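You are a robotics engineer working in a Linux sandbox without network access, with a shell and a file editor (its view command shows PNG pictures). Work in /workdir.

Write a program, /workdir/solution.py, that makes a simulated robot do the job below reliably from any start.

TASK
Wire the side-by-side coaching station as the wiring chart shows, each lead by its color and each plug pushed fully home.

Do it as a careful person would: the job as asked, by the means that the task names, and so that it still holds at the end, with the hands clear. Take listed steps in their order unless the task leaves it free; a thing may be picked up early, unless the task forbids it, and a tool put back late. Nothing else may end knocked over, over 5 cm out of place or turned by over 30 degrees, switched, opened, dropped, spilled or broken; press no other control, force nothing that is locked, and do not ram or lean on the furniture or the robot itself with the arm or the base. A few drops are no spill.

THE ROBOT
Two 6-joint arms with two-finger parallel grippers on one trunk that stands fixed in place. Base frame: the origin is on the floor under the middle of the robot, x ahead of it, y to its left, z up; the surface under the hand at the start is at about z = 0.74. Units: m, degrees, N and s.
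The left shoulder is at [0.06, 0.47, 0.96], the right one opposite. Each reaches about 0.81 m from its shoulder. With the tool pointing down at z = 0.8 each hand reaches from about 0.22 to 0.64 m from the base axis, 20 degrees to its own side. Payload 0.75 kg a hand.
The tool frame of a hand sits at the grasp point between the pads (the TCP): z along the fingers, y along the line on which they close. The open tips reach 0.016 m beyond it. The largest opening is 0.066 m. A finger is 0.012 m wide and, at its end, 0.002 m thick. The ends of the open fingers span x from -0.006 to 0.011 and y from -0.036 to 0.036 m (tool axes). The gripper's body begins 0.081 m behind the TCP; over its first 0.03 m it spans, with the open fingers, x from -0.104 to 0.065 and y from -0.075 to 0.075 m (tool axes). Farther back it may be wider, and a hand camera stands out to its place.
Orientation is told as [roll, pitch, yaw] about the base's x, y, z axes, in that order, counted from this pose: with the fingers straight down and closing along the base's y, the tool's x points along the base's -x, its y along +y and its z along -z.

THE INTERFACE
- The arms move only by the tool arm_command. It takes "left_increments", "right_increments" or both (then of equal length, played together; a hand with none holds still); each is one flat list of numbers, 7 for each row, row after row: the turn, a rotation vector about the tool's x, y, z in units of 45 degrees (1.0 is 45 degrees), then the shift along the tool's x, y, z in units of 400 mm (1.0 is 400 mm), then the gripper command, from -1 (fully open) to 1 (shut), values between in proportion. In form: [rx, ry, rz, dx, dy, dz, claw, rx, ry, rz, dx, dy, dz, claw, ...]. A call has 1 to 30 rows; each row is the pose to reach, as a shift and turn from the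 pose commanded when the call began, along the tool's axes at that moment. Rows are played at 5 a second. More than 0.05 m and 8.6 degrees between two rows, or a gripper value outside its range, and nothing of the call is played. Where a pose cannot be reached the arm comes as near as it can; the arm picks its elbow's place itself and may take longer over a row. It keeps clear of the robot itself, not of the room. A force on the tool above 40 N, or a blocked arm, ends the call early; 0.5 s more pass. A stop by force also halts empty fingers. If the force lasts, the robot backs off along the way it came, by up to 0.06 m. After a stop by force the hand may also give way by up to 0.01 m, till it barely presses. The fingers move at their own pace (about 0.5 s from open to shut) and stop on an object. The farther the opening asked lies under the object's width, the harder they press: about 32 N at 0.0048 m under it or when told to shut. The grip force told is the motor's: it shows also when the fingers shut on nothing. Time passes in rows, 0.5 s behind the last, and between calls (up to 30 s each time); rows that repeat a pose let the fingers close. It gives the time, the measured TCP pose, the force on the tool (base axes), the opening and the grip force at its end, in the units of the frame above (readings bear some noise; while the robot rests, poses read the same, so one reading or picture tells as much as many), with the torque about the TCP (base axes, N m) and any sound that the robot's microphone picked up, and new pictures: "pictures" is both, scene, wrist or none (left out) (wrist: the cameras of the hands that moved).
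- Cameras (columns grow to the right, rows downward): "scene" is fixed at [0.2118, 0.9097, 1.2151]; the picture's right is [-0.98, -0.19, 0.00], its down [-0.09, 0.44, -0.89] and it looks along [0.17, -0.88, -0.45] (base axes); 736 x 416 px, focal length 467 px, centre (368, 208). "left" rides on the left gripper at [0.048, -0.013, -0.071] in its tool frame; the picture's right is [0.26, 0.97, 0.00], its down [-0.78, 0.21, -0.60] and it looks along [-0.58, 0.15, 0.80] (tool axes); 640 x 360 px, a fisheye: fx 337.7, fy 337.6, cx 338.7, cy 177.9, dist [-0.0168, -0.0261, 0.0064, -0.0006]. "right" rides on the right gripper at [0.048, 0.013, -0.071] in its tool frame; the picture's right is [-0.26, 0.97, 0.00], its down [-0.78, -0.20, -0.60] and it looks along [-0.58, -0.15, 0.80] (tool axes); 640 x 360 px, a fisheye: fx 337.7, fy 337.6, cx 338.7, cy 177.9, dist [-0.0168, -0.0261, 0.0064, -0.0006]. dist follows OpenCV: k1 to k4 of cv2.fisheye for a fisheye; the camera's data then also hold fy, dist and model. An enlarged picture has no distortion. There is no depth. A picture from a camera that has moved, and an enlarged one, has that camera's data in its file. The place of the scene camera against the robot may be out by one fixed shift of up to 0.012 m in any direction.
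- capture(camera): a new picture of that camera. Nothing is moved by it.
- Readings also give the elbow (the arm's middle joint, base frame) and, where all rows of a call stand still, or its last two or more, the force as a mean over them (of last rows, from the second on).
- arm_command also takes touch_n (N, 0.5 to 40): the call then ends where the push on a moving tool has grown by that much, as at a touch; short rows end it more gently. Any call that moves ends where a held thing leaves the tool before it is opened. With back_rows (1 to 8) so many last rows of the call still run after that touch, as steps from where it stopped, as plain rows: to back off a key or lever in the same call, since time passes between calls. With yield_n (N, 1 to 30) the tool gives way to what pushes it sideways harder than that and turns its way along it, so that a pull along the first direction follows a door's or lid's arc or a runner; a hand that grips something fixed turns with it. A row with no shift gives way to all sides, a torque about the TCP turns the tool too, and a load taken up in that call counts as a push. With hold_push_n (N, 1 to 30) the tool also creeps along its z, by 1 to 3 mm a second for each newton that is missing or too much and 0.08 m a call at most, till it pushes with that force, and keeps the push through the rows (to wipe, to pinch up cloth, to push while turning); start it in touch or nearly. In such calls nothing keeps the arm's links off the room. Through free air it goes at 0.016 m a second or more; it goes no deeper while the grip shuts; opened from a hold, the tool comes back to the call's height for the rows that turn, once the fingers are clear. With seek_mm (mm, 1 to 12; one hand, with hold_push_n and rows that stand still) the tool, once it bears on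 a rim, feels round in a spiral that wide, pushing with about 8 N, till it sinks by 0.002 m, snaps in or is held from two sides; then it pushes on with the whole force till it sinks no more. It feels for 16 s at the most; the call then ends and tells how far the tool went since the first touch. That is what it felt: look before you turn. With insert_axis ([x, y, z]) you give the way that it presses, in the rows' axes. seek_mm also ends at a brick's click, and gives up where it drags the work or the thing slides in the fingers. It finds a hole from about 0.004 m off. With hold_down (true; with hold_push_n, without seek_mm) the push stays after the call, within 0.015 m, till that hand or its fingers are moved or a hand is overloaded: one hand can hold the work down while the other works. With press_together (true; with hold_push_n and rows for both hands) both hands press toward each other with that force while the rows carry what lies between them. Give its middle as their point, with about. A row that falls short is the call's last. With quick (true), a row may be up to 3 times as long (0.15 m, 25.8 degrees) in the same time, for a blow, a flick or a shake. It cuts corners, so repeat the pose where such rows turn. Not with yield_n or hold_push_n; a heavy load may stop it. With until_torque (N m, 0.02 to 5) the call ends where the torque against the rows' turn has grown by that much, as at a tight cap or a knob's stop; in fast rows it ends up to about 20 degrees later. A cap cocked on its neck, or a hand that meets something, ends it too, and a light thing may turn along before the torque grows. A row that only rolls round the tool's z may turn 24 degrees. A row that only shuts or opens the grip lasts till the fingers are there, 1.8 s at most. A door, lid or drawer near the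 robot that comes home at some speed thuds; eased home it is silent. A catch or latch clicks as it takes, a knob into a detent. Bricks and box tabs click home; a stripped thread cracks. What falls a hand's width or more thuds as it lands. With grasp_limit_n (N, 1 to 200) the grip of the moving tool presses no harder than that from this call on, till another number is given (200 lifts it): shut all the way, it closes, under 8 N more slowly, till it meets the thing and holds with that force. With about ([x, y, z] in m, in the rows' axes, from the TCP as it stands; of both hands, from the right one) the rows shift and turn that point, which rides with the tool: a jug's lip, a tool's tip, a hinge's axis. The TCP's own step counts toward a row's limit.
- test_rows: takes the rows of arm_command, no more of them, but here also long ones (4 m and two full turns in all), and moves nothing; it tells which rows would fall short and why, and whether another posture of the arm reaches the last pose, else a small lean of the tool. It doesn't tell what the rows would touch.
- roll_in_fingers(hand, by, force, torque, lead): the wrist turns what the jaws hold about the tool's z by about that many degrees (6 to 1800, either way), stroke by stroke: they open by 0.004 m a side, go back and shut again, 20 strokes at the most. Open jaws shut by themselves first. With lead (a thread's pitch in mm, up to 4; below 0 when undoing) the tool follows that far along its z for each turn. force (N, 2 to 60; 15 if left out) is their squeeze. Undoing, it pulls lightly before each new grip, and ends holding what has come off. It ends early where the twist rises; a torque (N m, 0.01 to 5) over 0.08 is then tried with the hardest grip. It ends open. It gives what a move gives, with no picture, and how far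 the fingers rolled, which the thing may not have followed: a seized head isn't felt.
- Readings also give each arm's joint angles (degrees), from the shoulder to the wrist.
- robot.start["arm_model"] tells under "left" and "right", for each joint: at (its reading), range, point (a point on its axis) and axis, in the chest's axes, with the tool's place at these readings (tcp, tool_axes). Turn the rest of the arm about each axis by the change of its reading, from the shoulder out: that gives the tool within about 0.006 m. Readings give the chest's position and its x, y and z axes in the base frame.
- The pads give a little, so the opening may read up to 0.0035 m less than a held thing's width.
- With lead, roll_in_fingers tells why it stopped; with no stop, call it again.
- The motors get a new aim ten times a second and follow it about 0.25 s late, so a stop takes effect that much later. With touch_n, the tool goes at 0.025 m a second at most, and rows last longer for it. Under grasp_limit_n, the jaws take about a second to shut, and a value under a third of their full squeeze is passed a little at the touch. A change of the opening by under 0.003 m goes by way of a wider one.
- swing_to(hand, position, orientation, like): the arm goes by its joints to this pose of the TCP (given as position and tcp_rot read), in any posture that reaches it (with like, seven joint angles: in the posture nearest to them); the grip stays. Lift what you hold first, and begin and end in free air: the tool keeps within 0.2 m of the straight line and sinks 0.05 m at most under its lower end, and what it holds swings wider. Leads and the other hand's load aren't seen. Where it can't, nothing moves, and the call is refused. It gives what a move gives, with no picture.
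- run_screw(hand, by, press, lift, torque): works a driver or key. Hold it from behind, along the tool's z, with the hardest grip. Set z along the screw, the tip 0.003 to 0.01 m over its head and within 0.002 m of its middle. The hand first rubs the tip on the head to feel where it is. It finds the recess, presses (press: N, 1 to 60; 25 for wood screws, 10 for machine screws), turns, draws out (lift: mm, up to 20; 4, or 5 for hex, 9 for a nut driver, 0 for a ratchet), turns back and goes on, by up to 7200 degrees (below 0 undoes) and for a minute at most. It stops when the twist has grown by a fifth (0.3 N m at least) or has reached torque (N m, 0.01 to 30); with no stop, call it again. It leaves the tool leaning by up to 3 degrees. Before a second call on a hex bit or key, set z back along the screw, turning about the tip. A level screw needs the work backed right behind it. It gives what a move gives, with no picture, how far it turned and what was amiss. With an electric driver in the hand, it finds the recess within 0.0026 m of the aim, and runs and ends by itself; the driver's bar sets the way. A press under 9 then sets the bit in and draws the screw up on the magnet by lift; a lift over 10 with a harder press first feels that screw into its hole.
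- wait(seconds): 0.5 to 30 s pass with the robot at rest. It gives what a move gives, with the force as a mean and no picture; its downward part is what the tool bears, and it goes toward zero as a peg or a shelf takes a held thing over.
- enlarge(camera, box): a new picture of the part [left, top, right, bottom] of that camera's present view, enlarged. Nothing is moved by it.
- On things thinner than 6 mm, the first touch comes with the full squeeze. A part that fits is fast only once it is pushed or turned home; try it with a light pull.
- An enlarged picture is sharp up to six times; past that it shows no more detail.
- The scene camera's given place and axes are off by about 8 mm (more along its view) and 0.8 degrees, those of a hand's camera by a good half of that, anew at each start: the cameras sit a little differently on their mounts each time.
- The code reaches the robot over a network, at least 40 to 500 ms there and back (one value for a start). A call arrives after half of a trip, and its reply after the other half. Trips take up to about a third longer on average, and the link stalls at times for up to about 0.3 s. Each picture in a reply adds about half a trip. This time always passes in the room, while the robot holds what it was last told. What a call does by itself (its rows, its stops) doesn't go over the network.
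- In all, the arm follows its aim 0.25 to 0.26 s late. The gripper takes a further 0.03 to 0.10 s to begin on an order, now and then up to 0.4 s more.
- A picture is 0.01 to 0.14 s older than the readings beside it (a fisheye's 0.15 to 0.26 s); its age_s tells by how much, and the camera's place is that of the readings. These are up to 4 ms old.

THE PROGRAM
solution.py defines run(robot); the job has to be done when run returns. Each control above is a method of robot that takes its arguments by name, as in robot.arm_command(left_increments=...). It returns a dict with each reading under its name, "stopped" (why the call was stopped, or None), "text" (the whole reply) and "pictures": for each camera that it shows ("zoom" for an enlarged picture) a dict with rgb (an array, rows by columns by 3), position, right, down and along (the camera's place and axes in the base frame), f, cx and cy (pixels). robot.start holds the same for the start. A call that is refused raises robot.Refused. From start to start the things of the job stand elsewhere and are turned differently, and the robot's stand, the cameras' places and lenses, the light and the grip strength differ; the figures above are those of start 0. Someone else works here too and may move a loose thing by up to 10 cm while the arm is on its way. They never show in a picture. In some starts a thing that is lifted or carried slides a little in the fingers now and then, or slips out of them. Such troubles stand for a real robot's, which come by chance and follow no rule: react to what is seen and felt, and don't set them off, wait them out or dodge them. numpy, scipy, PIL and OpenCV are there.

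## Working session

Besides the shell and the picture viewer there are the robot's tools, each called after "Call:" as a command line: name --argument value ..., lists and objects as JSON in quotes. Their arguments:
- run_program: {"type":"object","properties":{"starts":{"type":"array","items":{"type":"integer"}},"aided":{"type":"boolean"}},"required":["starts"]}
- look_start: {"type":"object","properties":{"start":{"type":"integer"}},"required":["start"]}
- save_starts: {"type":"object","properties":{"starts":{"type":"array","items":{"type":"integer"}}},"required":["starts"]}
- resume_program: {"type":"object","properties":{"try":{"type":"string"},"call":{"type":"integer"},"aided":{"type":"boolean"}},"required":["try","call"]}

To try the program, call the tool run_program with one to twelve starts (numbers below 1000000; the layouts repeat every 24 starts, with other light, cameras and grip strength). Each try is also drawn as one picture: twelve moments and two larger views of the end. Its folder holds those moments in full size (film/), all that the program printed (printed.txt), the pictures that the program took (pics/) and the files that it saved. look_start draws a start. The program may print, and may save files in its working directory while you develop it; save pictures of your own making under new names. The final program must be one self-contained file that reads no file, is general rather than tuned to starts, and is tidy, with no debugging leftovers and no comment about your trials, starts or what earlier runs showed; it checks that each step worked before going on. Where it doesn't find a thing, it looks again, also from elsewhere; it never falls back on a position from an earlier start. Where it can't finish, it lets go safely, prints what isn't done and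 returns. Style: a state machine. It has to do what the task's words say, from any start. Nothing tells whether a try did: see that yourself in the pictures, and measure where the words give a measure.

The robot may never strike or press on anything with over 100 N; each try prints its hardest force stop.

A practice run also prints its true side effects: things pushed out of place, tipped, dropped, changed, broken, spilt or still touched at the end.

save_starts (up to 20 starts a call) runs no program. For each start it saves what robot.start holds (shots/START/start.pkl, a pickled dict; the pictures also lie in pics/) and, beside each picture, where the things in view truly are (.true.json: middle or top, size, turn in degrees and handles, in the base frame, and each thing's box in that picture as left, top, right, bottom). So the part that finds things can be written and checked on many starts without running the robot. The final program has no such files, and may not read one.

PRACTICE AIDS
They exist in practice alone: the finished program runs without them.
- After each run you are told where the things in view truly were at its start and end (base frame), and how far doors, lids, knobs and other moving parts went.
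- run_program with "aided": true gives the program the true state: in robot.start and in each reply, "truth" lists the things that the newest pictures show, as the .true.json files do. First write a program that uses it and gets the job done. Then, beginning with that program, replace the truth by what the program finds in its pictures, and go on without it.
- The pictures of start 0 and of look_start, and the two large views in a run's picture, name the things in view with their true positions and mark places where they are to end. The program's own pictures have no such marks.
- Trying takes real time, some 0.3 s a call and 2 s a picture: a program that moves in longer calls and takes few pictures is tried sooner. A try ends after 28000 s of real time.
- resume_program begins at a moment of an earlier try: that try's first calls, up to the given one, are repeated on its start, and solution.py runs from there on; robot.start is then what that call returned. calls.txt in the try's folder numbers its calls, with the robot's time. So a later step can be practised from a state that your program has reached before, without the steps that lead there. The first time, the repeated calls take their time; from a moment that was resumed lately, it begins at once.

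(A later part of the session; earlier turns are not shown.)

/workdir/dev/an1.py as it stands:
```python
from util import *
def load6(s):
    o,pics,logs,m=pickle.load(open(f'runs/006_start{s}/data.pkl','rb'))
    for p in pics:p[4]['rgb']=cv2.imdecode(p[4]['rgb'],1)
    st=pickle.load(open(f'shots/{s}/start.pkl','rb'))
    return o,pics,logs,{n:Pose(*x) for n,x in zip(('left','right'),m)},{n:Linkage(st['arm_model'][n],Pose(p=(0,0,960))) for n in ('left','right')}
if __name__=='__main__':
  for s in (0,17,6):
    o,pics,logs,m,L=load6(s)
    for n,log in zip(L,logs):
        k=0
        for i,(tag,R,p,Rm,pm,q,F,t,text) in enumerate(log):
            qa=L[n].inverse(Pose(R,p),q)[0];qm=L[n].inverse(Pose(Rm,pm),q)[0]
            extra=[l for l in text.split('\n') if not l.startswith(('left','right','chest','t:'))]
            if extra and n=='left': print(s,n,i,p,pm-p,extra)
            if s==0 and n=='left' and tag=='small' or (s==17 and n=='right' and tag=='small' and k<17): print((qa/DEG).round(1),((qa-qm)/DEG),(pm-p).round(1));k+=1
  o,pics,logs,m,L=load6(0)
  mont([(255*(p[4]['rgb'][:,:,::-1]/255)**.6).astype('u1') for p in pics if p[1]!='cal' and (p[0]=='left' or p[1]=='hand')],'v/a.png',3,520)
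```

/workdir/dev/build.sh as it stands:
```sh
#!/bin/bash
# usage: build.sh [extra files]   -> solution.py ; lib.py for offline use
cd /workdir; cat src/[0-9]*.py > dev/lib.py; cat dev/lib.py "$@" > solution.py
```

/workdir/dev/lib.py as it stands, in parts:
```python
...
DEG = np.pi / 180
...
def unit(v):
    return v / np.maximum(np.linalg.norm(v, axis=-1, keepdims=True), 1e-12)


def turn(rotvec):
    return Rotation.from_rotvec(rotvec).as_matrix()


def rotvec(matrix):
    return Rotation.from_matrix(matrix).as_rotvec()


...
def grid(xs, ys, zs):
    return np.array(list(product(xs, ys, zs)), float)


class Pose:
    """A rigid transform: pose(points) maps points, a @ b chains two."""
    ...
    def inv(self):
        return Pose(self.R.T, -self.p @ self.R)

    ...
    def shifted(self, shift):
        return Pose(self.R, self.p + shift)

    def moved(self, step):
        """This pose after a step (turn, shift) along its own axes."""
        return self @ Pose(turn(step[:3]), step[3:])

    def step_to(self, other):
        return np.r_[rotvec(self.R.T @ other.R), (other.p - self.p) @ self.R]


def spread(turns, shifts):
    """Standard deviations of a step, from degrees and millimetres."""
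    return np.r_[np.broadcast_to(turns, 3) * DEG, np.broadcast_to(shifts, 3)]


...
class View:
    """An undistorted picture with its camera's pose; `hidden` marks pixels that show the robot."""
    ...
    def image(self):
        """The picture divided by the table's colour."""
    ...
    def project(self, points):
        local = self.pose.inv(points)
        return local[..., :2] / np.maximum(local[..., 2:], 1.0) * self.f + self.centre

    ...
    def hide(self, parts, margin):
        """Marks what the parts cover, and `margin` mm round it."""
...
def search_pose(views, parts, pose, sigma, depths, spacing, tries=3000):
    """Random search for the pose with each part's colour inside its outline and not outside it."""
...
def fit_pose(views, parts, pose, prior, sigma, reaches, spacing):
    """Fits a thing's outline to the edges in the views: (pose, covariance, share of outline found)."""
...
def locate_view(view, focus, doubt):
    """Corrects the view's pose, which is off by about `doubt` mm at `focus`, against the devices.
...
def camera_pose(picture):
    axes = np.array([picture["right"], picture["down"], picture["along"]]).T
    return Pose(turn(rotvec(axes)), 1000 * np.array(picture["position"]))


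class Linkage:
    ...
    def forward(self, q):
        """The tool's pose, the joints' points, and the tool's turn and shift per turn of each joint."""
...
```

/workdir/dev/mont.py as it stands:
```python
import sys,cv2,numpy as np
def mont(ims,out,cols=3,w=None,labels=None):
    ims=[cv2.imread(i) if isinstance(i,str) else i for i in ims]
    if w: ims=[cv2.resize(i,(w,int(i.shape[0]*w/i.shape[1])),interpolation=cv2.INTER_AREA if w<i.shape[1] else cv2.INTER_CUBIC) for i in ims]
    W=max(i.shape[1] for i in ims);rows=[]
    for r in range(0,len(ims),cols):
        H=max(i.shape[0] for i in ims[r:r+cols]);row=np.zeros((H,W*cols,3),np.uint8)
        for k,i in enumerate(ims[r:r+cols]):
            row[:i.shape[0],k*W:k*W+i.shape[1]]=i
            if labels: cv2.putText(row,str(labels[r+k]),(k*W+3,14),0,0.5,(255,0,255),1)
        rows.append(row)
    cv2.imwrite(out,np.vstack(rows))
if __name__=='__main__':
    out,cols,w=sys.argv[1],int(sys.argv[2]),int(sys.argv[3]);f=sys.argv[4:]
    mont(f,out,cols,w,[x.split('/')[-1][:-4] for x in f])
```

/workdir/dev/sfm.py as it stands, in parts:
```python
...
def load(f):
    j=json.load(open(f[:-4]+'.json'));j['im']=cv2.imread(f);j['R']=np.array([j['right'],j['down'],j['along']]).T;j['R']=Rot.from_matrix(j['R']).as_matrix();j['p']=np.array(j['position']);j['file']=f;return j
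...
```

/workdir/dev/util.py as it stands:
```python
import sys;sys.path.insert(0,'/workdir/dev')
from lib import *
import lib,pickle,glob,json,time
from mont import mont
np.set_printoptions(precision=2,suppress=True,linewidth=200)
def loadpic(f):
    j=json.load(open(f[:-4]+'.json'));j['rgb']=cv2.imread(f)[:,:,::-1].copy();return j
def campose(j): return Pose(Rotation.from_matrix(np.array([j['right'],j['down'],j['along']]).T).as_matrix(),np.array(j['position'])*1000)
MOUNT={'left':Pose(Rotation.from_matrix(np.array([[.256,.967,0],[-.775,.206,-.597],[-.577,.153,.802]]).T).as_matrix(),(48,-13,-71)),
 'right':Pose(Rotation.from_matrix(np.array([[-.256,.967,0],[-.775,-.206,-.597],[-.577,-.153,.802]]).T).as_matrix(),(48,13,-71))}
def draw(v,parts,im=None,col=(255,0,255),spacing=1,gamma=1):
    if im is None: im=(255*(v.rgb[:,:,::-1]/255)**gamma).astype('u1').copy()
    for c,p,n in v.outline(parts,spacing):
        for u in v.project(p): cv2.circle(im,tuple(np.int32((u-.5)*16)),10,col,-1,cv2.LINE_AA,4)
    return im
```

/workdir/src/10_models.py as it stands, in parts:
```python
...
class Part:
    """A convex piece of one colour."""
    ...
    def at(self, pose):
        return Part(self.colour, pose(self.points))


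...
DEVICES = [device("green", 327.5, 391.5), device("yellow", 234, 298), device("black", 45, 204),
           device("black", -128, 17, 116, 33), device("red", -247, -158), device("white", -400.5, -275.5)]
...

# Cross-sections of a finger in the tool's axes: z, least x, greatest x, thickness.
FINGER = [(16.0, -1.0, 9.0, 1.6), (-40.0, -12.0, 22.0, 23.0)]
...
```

View /workdir/v/a.png

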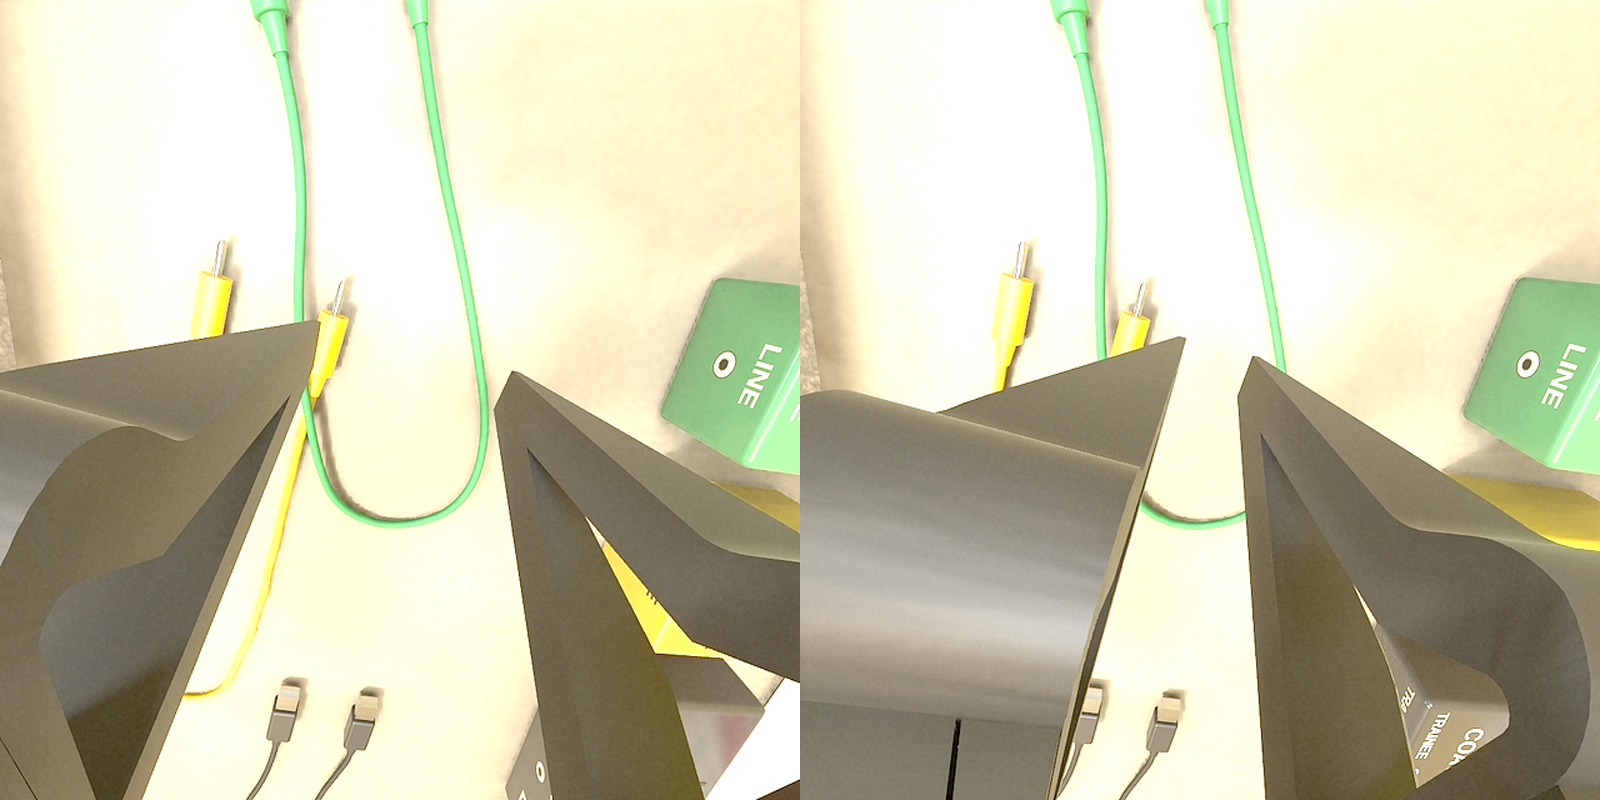

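```bash
cd /workdir && cat > dev/fing2.py <<'E'
from an1 import *
from scipy.optimize import least_squares
o,pics,logs,m,L=load6(0)
F=[p for p in pics if p[1]=='finger' and p[0]=='left']
v=View(F[1][4],m['left'])
obs=[(40,-1,[(319,323),(318,365),(315,321),(0,372),(185,440),(138,800)]),(40,1,[(513,372),(495,410),(518,373),(800,535),(690,535),(545,800)]),
(14,-1,[(385,339),(376,380),(380,337),(140,412),(338,468),(260,800)]),(14,1,[(453,356),(438,396),(458,358),(740,540),(590,512),(457,800)])]
def res(x):
    r=[];T=Pose().moved(x[8:14])
    for g,s,P in obs:
        P=np.array(P)*.8;pr=lambda a,t,z:v.project(T([a,s*(g/2+t),z]))
        A=[pr(x[1],x[2],16),pr(x[0],x[2],16),pr(x[1],x[3],16)];B=[pr(x[5],x[6],-20),pr(x[4],x[6],-20),pr(x[5],x[7],-20)]
        for k in range(3): r+=list(A[k]-P[k])
        for k,j in ((2,3),(0,4),(1,5)): d=unit(B[k]-A[k]);e=P[j]-A[k];r.append(d[0]*e[1]-d[1]*e[0])
    return np.r_[r,x[8:14]/spread(1,3)*.5,x[2]*5]
r=least_squares(res,np.r_[-4,8,0,1.6,-11,16,0,15.,np.zeros(6)]);r.x[8:11]/=DEG;print(r.x,abs(r.fun).max());print(r.fun)
ims=[]
for s in (0,):
  o,pics,logs,m,L=load6(s)
  for p in pics:
    if p[1]=='hand': ims.append((255*np.clip(p[4]['rgb'][:,:,::-1]/200,0,1)**.6).astype('u1'))
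mont(ims,'v/a.png',2,800)
E
python dev/fing2.py
```

```text
[  0.34   9.7    0.07   1.36 -14.93  15.01   3.37  16.41  -0.81  -3.69  -0.03   0.11   2.94  -1.74] 4.582589896265276
[ 2.23  0.25 -3.08  0.71  0.21  0.55  0.87 -0.02  1.37 -0.78 -0.85  0.44 -0.92 -0.17 -0.5  -1.32  4.58  0.64  0.73  0.29 -0.66  0.27 -0.29  0.64 -1.15  1.9  -3.59 -0.12  0.1   0.81 -0.43  0.67 -0.3
  0.02 -3.55 -0.2  -0.4  -1.85 -0.02  0.02  0.49 -0.29  0.33]
```

View /workdir/v/a.png

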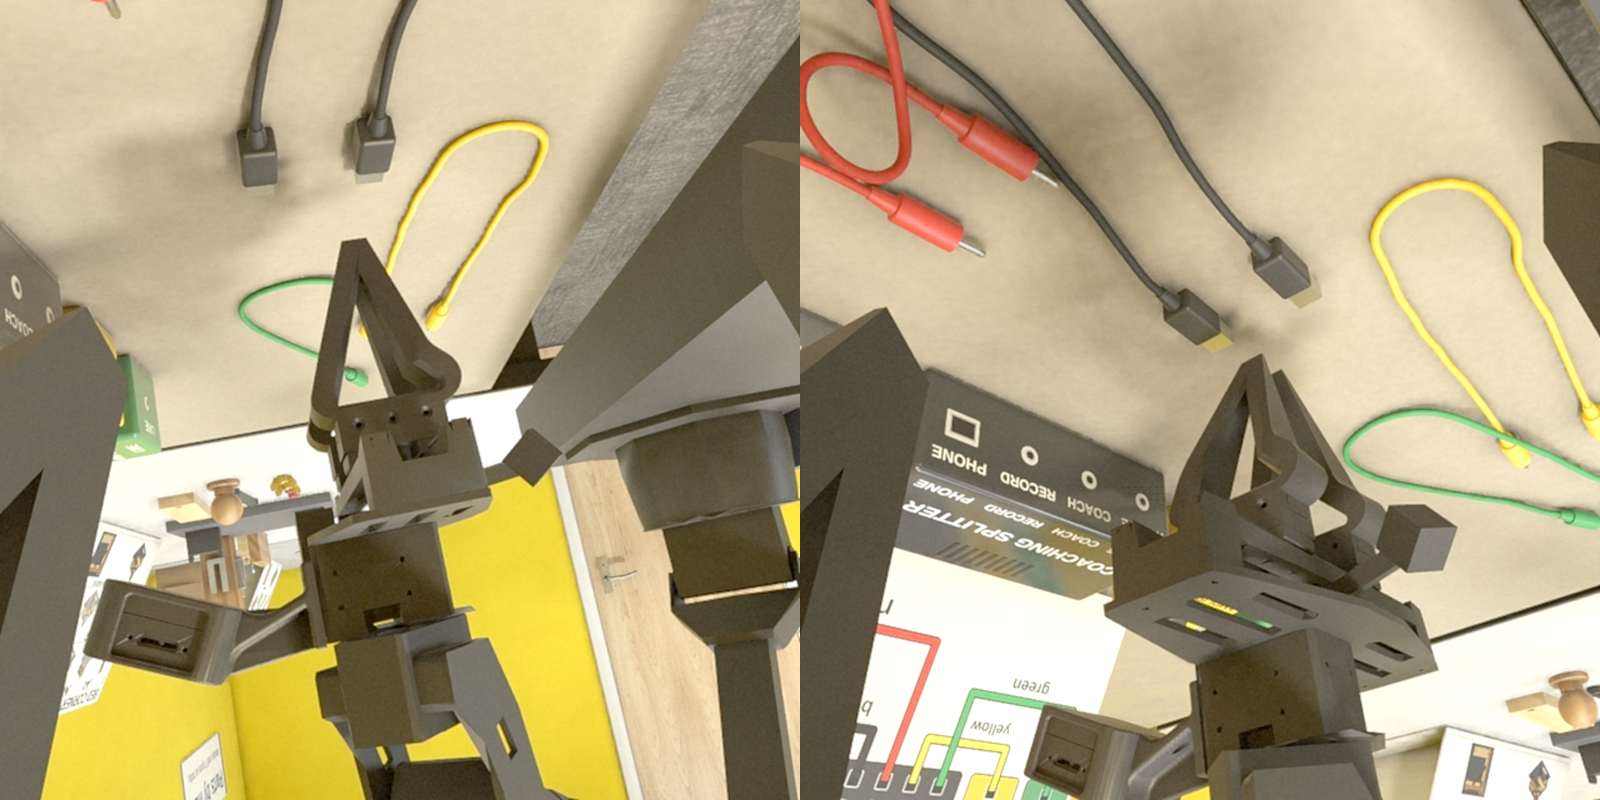

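```bash
cd /workdir && cat > dev/fing.py <<'E'
from an1 import *
from scipy.optimize import least_squares
from scipy.sparse import lil_matrix
D=[]
for s in (0,17,21,8,9,6):
    o,pics,logs,m,L=load6(s)
    for n in m:
        V=[]
        for p in pics:
            if p[1]=='finger' and p[0]==n and p[3]>0.005:
                v=View(p[4],m[n]);dark=cv2.GaussianBlur(v.image[...,0],(0,0),.7)<.56
                sd=(ndimage.distance_transform_edt(~dark)-ndimage.distance_transform_edt(dark)).astype('f4');sd-=.5*np.sign(sd)
                V.append((v,p[3]*1000,cv2.GaussianBlur(sd,(0,0),1)))
        D.append((s,n,V,m[n]))
def sec(x): return [(16,*x[:4]),(0,*x[4:8]),(-30,*x[8:12])]
def pts(x,g,s):
    S=np.array(sec(x));f=lambda z,k:np.interp(z,S[::-1,0],S[::-1,k])
    z1=np.linspace(15,-28,22);z2=np.linspace(15,-6,12)
    P=[np.c_[f(z1,1),f(z1,3),z1],np.c_[f(z2,2),f(z2,4),z2],np.c_[np.linspace(x[0]+1,x[1]-1,5),[x[2]]*5,[16]*5],[[x[1],(x[2]+x[3])/2,16]]*3]
    P=np.vstack(P);P[:,1]=s*(P[:,1]+g/2);return P
def res1(x,t,d):
    T=Pose(p=d[3].p).moved(t)@Pose(p=-d[3].p);r=[]
    for v,g,sd in d[2]:
        uv=v.project(T(np.vstack([pts(x,g,s) for s in (-1,1)])))
        ok=(uv>2).all(1)&(uv<638).all(1)
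        r.append(ok*ndimage.map_coordinates(sd,(uv[:,::-1]-.5).T,order=1,mode='nearest',output=float))
    return np.r_[np.concatenate(r),t/spread(.5,3)*.7]
x=np.r_[0,9.7,0,1.4,-6,12,1,8,-17,17,4,20.]
T=np.zeros((len(D),6))
for i,d in enumerate(D):
    for fs in (20,5): T[i]=least_squares(lambda t:res1(x,t,d),T[i],loss='cauchy',f_scale=fs,x_scale=spread(.5,3)).x
def res(u): return np.concatenate([res1(u[:12],u[12+6*i:18+6*i],d) for i,d in enumerate(D)]+[u[12:].reshape(-1,6).mean(0)[:3]/DEG*3]*10)
u=np.r_[x,T.ravel()]
for fs in (3,1):
    r=least_squares(res,u,loss='cauchy',f_scale=fs,x_scale=np.r_[np.ones(12),np.tile(spread(.5,1),len(D))],max_nfev=25);u=r.x;print(u[:12],np.median(abs(r.fun)))
T=u[12:].reshape(-1,6)
for d,t in zip(D,T): print(d[0],d[1],t[:3]/DEG,t[3:],np.median(abs(res1(u[:12],t,d))),d[3].p, rotvec(MOUNT[d[1]].R.T@d[3].R)/DEG)
print(T.mean(0),T.std(0))
ims=[]
for i in (0,3):
  d=D[i];Tt=Pose(p=d[3].p).moved(T[i])@Pose(p=-d[3].p)
  for v,g,sd in d[2]:
    im=(255*(v.rgb[:,:,::-1]/255)**.6).astype('u1').copy()
    for q in v.project(Tt(np.vstack([pts(u,g,s) for s in (-1,1)]))): cv2.circle(im,tuple(np.int32((q-.5)*16)),24,(255,0,255),-1,cv2.LINE_AA,4)
    ims.append(im[160:])
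mont(ims,'v/a.png',3,500)
E
time python dev/fing.py
```

```text
[ -0.44   9.51   0.06   1.6   -5.71  12.99   1.5    8.24 -16.84  20.15   4.66  18.45] 0.2754857090468718
[  0.44  10.43  -0.     1.5   -5.18  13.69   1.58   8.63 -16.18  20.42   4.69  20.02] 0.23534897303517938
0 left [ 0.29 -0.23  0.49] [-0.75  3.81 -1.7 ] 0.13757310725425748 [ 47.3  -11.66 -70.89] [ 0.03 -0.18 -0.  ]
0 right [-0.07  0.03  0.  ] [  2.32   3.67 -11.69] 0.24397905924886348 [ 48.    13.2  -71.06] [-0.06 -0.09 -0.07]
17 left [ 0.21  0.13 -0.45] [-1.15 -2.14  4.1 ] 0.1617669436092699 [ 48.29 -12.18 -70.77] [-0.06  0.01  0.02]
17 right [-0.11 -0.33 -0.52] [-1.42  2.33 -4.43] 0.3886319594687341 [ 48.15  12.94 -70.99] [-0.01 -0.02 -0.03]
21 left [ 0.32 -0.35  0.11] [ 0.84 -0.17  2.44] 0.29372518879298687 [ 47.89 -13.67 -70.61] [-0.03  0.05  0.02]
21 right [-0.39  0.52  0.37] [-1.36 -2.4  -1.3 ] 0.30451921904166246 [ 47.87  12.18 -70.76] [ 0.01 -0.03 -0.02]
8 left [0.08 0.57 0.08] [ 2.53 -3.14 -3.17] 0.19159986258037265 [ 48.59 -13.42 -70.75] [ 0.11 -0.1   0.14]
8 right [ 0.26  0.27 -0.66] [ 0.83 -4.01 -0.81] 0.2838067359722922 [ 48.37  12.16 -70.79] [ 0.08 -0.13  0.03]
9 left [ 0.04 -0.38  0.02] [ 0.2  -1.66  1.03] 0.18847867952031871 [ 47.75 -12.18 -71.11] [0.01 0.02 0.04]
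9 right [-0.3  -0.01 -0.26] [-10.55  -2.04   9.47] 0.18880786278989486 [ 47.29  12.67 -69.81] [ 0.07  0.09 -0.05]
6 left [ 0.01 -0.39  0.15] [-7.61 -1.23 -1.04] 0.23610801720503816 [ 47.27 -13.36 -70.89] [ 0.03 -0.04  0.06]
6 right [ 0.06  0.47 -0.15] [ 3.77  5.04 -7.52] 0.3494801298727579 [ 47.3   12.65 -71.51] [ 0.02  0.02 -0.03]
[ 0.    0.   -0.   -1.03 -0.16 -1.22] [0.   0.01 0.01 3.98 2.93 5.2 ]
real	0m45.960s
user	0m50.316s
sys	0m0.540s
```

View /workdir/v/a.png

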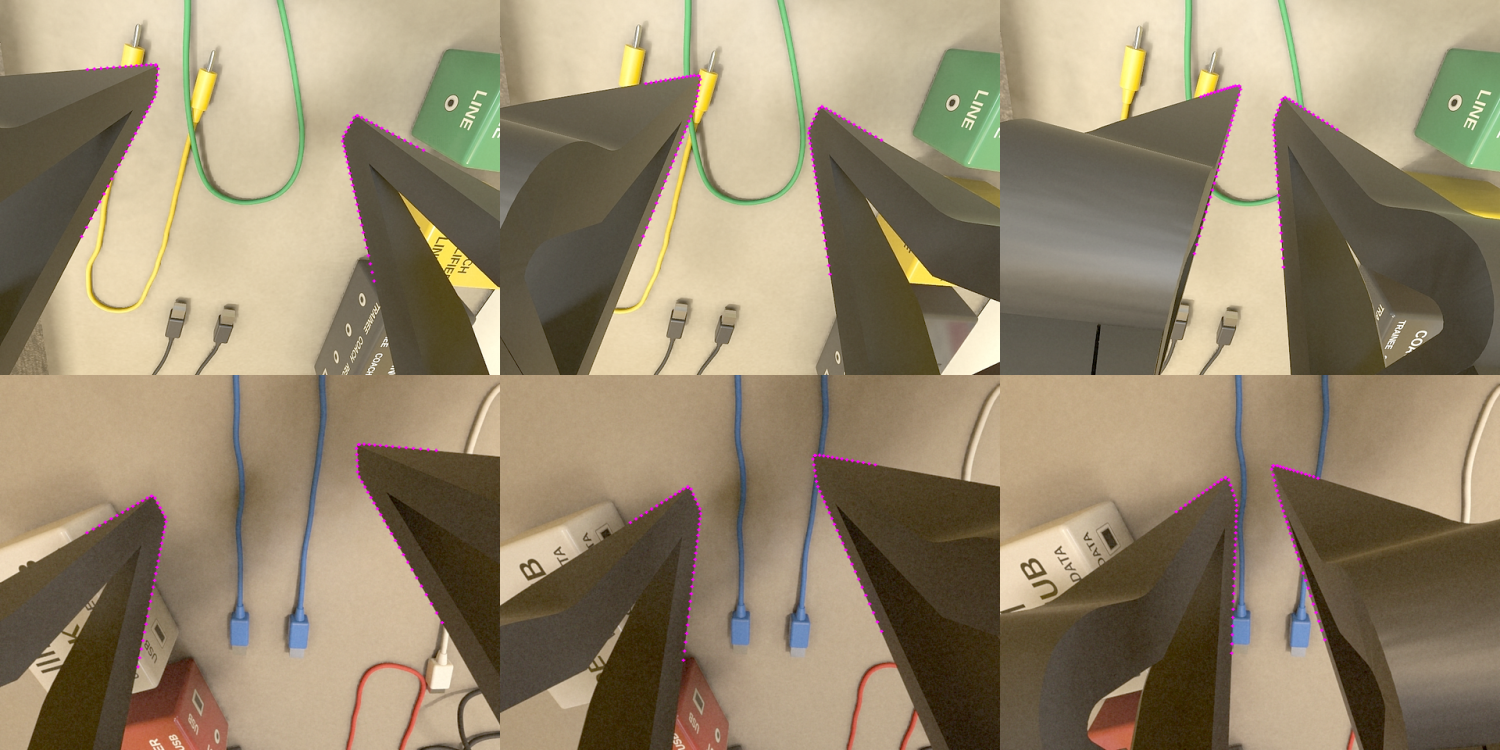

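```bash
cd /workdir && python - <<'E'
s=open('src/10_models.py').read()
i=s.index('# Cross-sections')
s=s[:i]+'''# One finger of the shut hand, in the tool's axes.
FINGER = np.vstack([grid((-1.5, 8.5), (0, 1.5), (16,)), grid((-21.7, 20.3), (5.7, 26.2), (-40,))])


def fingers(gap):
    return [Part("black", (FINGER + gap / 2 * Y) * (1, side, 1)) for side in (-1, 1)]

'''
open('src/10_models.py','w').write(s)
E
dev/build.sh; cat > dev/an2.py <<'E'
from an1 import *
out={};bad=[]
def calib(pic,m,gap):
    v=View(pic,Pose());parts=[p.at(m.inv) for p in fingers(gap)]
    v.hide([Part('',grid((-30,40),(s*(gap/2+2),s*80),(-60,-22))).at(m.inv) for s in (-1,1)],0) if 0 else 0
    sg=spread(.4,(3.5,3.5,7))
    T=search_pose([v],parts,Pose(),sg,(.7,2),3,1500)
    T,cov,q=fit_pose([v],parts,T,Pose(),sg,(2,1,.5,.4),1)
    return m@T.inv,q
for s in (0,17,21,8,9,6):
    o,pics,logs,m,L=load6(s);M={};rows=[]
    for n in m:
        F=[p for p in pics if p[1]=='finger' and p[0]==n]
        M[n],q=calib(F[0][4],m[n],66);M2,q2=calib(F[1][4],m[n],F[1][3]*1000);print(s,n,m[n].p-M[n].p,round(q,2),M[n].step_to(M2)/spread(1,1),round(q2,2))
    for n,tag,q,gap,pic in pics:
        if tag!='cal': continue
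        Tr=camera_pose(pic)@m[n].inv
        v=View(pic,M[n]);v.hide(fingers(66),1.5);v.pose=(Tr@M[n]).shifted(-o)
        d=v.pose.R[:,2];foc=v.pose.p+d*min((26-v.pose.p[2])/min(d[2],-.1),450)
        cov=locate_view(v,foc,18)
        if cov is None: bad.append(draw(v,DEVICES))
        else: rows.append((n,q,Tr,v.pose,foc,cov,pic,v.hidden))
    print(s,len(rows));out[s]=(o,M,L,rows)
pickle.dump(out,open('dev/cal.pkl','wb'))
mont(bad[:18],'v/a.png',6,260)
E
time python dev/an2.py
```

```text
0 left [ 0.91  3.88 -2.1 ] 0.82 [-0.05  0.17 -0.07 -0.28 -0.01 -0.17] 0.74
0 right [  4.11   3.36 -12.27] 1.0 [-0.06 -0.1   0.07  0.12 -0.05 -0.08] 0.92
0 28
17 left [ 0.13 -2.02  3.69] 0.77 [-0.01  0.2  -0.05 -0.34 -0.06  0.11] 0.72
17 right [ 0.26  2.06 -5.13] 0.85 [-0.06 -0.02  0.09  0.    0.   -0.27] 0.76
17 24
21 left [ 2.19 -0.02  1.86] 0.76 [-0.04  0.1  -0.05 -0.13 -0.08  0.15] 0.71
21 right [ 0.21 -2.88 -1.71] 0.77 [-0.04 -0.09  0.09  0.13 -0.12  0.28] 0.72
21 25
8 left [ 4.21 -3.04 -3.59] 0.86 [-0.09  0.11 -0.06 -0.15 -0.1  -0.08] 0.78
8 right [ 2.44 -4.19 -1.5 ] 0.77 [-0.09 -0.17  0.09  0.29 -0.07 -0.05] 0.73
8 25
9 left [ 1.77 -1.51  0.73] 0.82 [-0.06  0.13 -0.06 -0.2  -0.05 -0.11] 0.74
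9 right [-8.77 -2.63  8.84] 0.74 [ 0.01 -0.17  0.09  0.3   0.07 -0.15] 0.67
9 27
6 left [-6.32 -0.62 -1.81] 0.79 [ 0.03  0.23 -0.12 -0.4  -0.02  0.39] 0.75
6 right [ 5.51  4.74 -8.24] 0.82 [-0.1  -0.1   0.05  0.12 -0.18  0.18] 0.79
6 17
real	0m57.199s
user	0m55.847s
sys	0m2.152s
```

View /workdir/v/a.png

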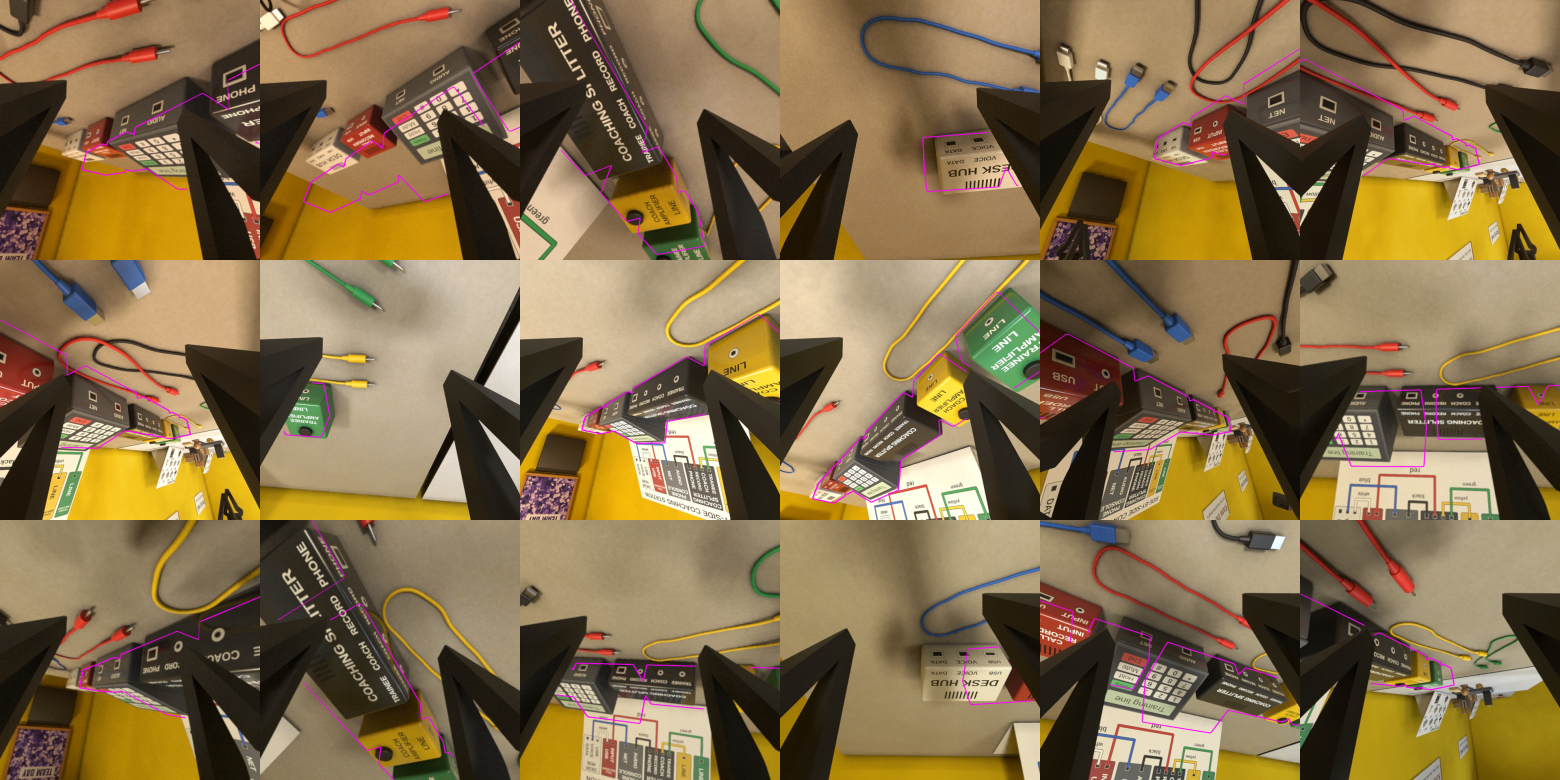

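```bash
cd /workdir && cat > dev/an3.py <<'E'
from util import *
from scipy.optimize import least_squares
out=pickle.load(open('dev/cal.pkl','rb'))
def grav(L,q):
    T,P,J=L.forward(q);A=J[:3].T
    cs=[(1,.8,(P[1]+2*P[2])/3),(2,.3,(2*P[2]+P[4])/3),(3,.4,(P[2]+3*P[4])/4),(4,.25,P[4]+.3*(T.p-P[4])),(5,.7,T([-20,0,-95]))]
    return np.array([sum(m*9.81e-3*np.cross(c-P[j],-Z)@A[j] for k,m,c in cs if k>=j) for j in range(6)])
def skew(a): return np.cross(a,np.eye(3)).T
def feats(L,q,kind):
    """columns: twist (rot, shift at tcp) base axes, scaled by prior sd"""
    T,P,J=L.forward(q);g=grav(L,q);C=[J*2*DEG]
    if 'g' in kind: C.append((J*g)[:,1:]*np.array([.3,.3,1,1,3])*DEG)
    if 's' in kind: C.append((J*np.tanh(g/.1))[:,1:]*.7*DEG)
    if 'b' in kind: C+=[np.vstack([np.eye(3),-skew(T.p-P[0])])*1*DEG,np.vstack([0*np.eye(3),np.eye(3)])*4]
    if 't' in kind: C+=[np.vstack([T.R,0*T.R])*2*DEG,np.vstack([0*T.R,T.R])*3]
    if 'w' in kind: C+=[np.vstack([np.eye(3),0*T.R])*2*DEG]
    if 'k' in kind: C.append(J*(q-L.rest)*.02)
    if 'c' in kind: C+=[J*np.cos(q)*DEG,J*np.sin(q)*DEG]
    if 'l' in kind: C+=[np.r_[0,0,0,unit(P[b]-P[a])][:,None]*3 for a,b in ((1,2),(2,4))]
    return np.hstack(C)
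def fit(s,kind,show=False,scale=None):
    o,M,L,rows=out[s];F=[feats(L[r[0]],r[1],kind) for r in rows];k=F[0].shape[1]
    W=[np.linalg.cholesky(np.linalg.inv(r[5]*4+np.diag(spread(.3,1.5)**2))).T for r in rows]
    def raw(u):
        S=Pose(p=o).moved(u[:6]*spread((.2,.2,3),(20,20,3)));R=[];sc=scale or 1+u[6]*.02
        for r,f in zip(rows,F):
            e=f@u[7+k*(r[0]=='right'):][:k];T=Pose(turn(e[:3])@r[2].R,r[2].p+e[3:]);c=S.inv@T@M[r[0]];c=Pose(c.R,c.p/sc);fr=Pose(p=r[4])
            R.append(fr.step_to(r[3]@c.inv@fr))
        return np.array(R)
    r=least_squares(lambda u:np.r_[np.einsum('nij,nj->ni',W,raw(u)).ravel(),u],np.zeros(7+2*k),loss='soft_l1',f_scale=2)
    e=raw(r.x)/spread(1,1)
    if show: print(s,(r.x[:6]*(.2,.2,3,20,20,3)),'scale',round(1+r.x[6]*.02,4));print(r.x[7:].reshape(2,-1).round(1))
    return e,r.cost,r.x
if __name__=='__main__':
  for kind in ('','g','gs','gb','gt','gw','gk','gc','gl','gsbtl','gsbtwkcl'):
    R=[fit(s,kind) for s in out];e=np.vstack([r[0] for r in R]);print(kind.ljust(9),1.48*np.median(abs(e),0),np.array([r[1] for r in R]).round(),np.array([1+r[2][6]*.02 for r in R]).round(4)*100)
E
time python dev/an3.py
```

```text
          [0.42 1.53 0.34 1.66 1.27 2.42] [198. 416. 194. 143. 208. 133.] [102.27 102.03 101.71 102.43 101.79 102.19]
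g         [0.41 1.5  0.34 1.74 1.33 2.15] [191. 396. 191. 141. 203. 129.] [102.42 102.23 101.7  102.48 101.85 102.11]
gs        [0.4  1.53 0.35 1.63 1.37 2.17] [188. 393. 190. 139. 200. 128.] [102.41 102.07 101.69 102.43 101.81 102.07]
gb        [0.39 1.44 0.32 1.55 1.35 2.04] [186. 386. 185. 133. 194. 126.] [102.39 101.94 101.5  102.16 101.66 101.9 ]
gt        [0.42 1.37 0.35 1.55 1.23 1.99] [182. 371. 176. 130. 197. 125.] [102.48 102.26 101.78 102.42 101.77 101.87]
gw        [0.37 1.46 0.32 1.52 1.22 2.15] [188. 375. 181. 139. 199. 127.] [102.39 101.88 101.71 102.5  101.92 102.11]
gk        [0.41 1.47 0.27 1.33 1.44 2.32] [175. 365. 187. 134. 196. 122.] [102.42 103.15 101.96 103.16 102.35 102.43]
gc        [0.39 1.46 0.28 1.37 1.32 2.27] [168. 348. 183. 133. 192. 119.] [102.45 102.8  101.96 102.83 102.25 102.31]
gl        [0.4  1.45 0.34 1.57 1.1  2.23] [190. 389. 187. 139. 196. 126.] [102.41 102.36 101.74 102.62 101.96 102.14]
gsbtl     [0.41 1.37 0.32 1.1  0.97 1.85] [173. 353. 164. 119. 183. 116.] [102.37 102.19 101.63 102.13 101.72 101.64]
gsbtwkcl  [0.38 1.3  0.29 0.91 1.06 1.43] [145. 289. 137. 106. 169. 102.] [102.15 103.15 101.54 102.58 102.4  101.92]
real	1m33.681s
user	2m7.847s
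sys	0m0.280s
```

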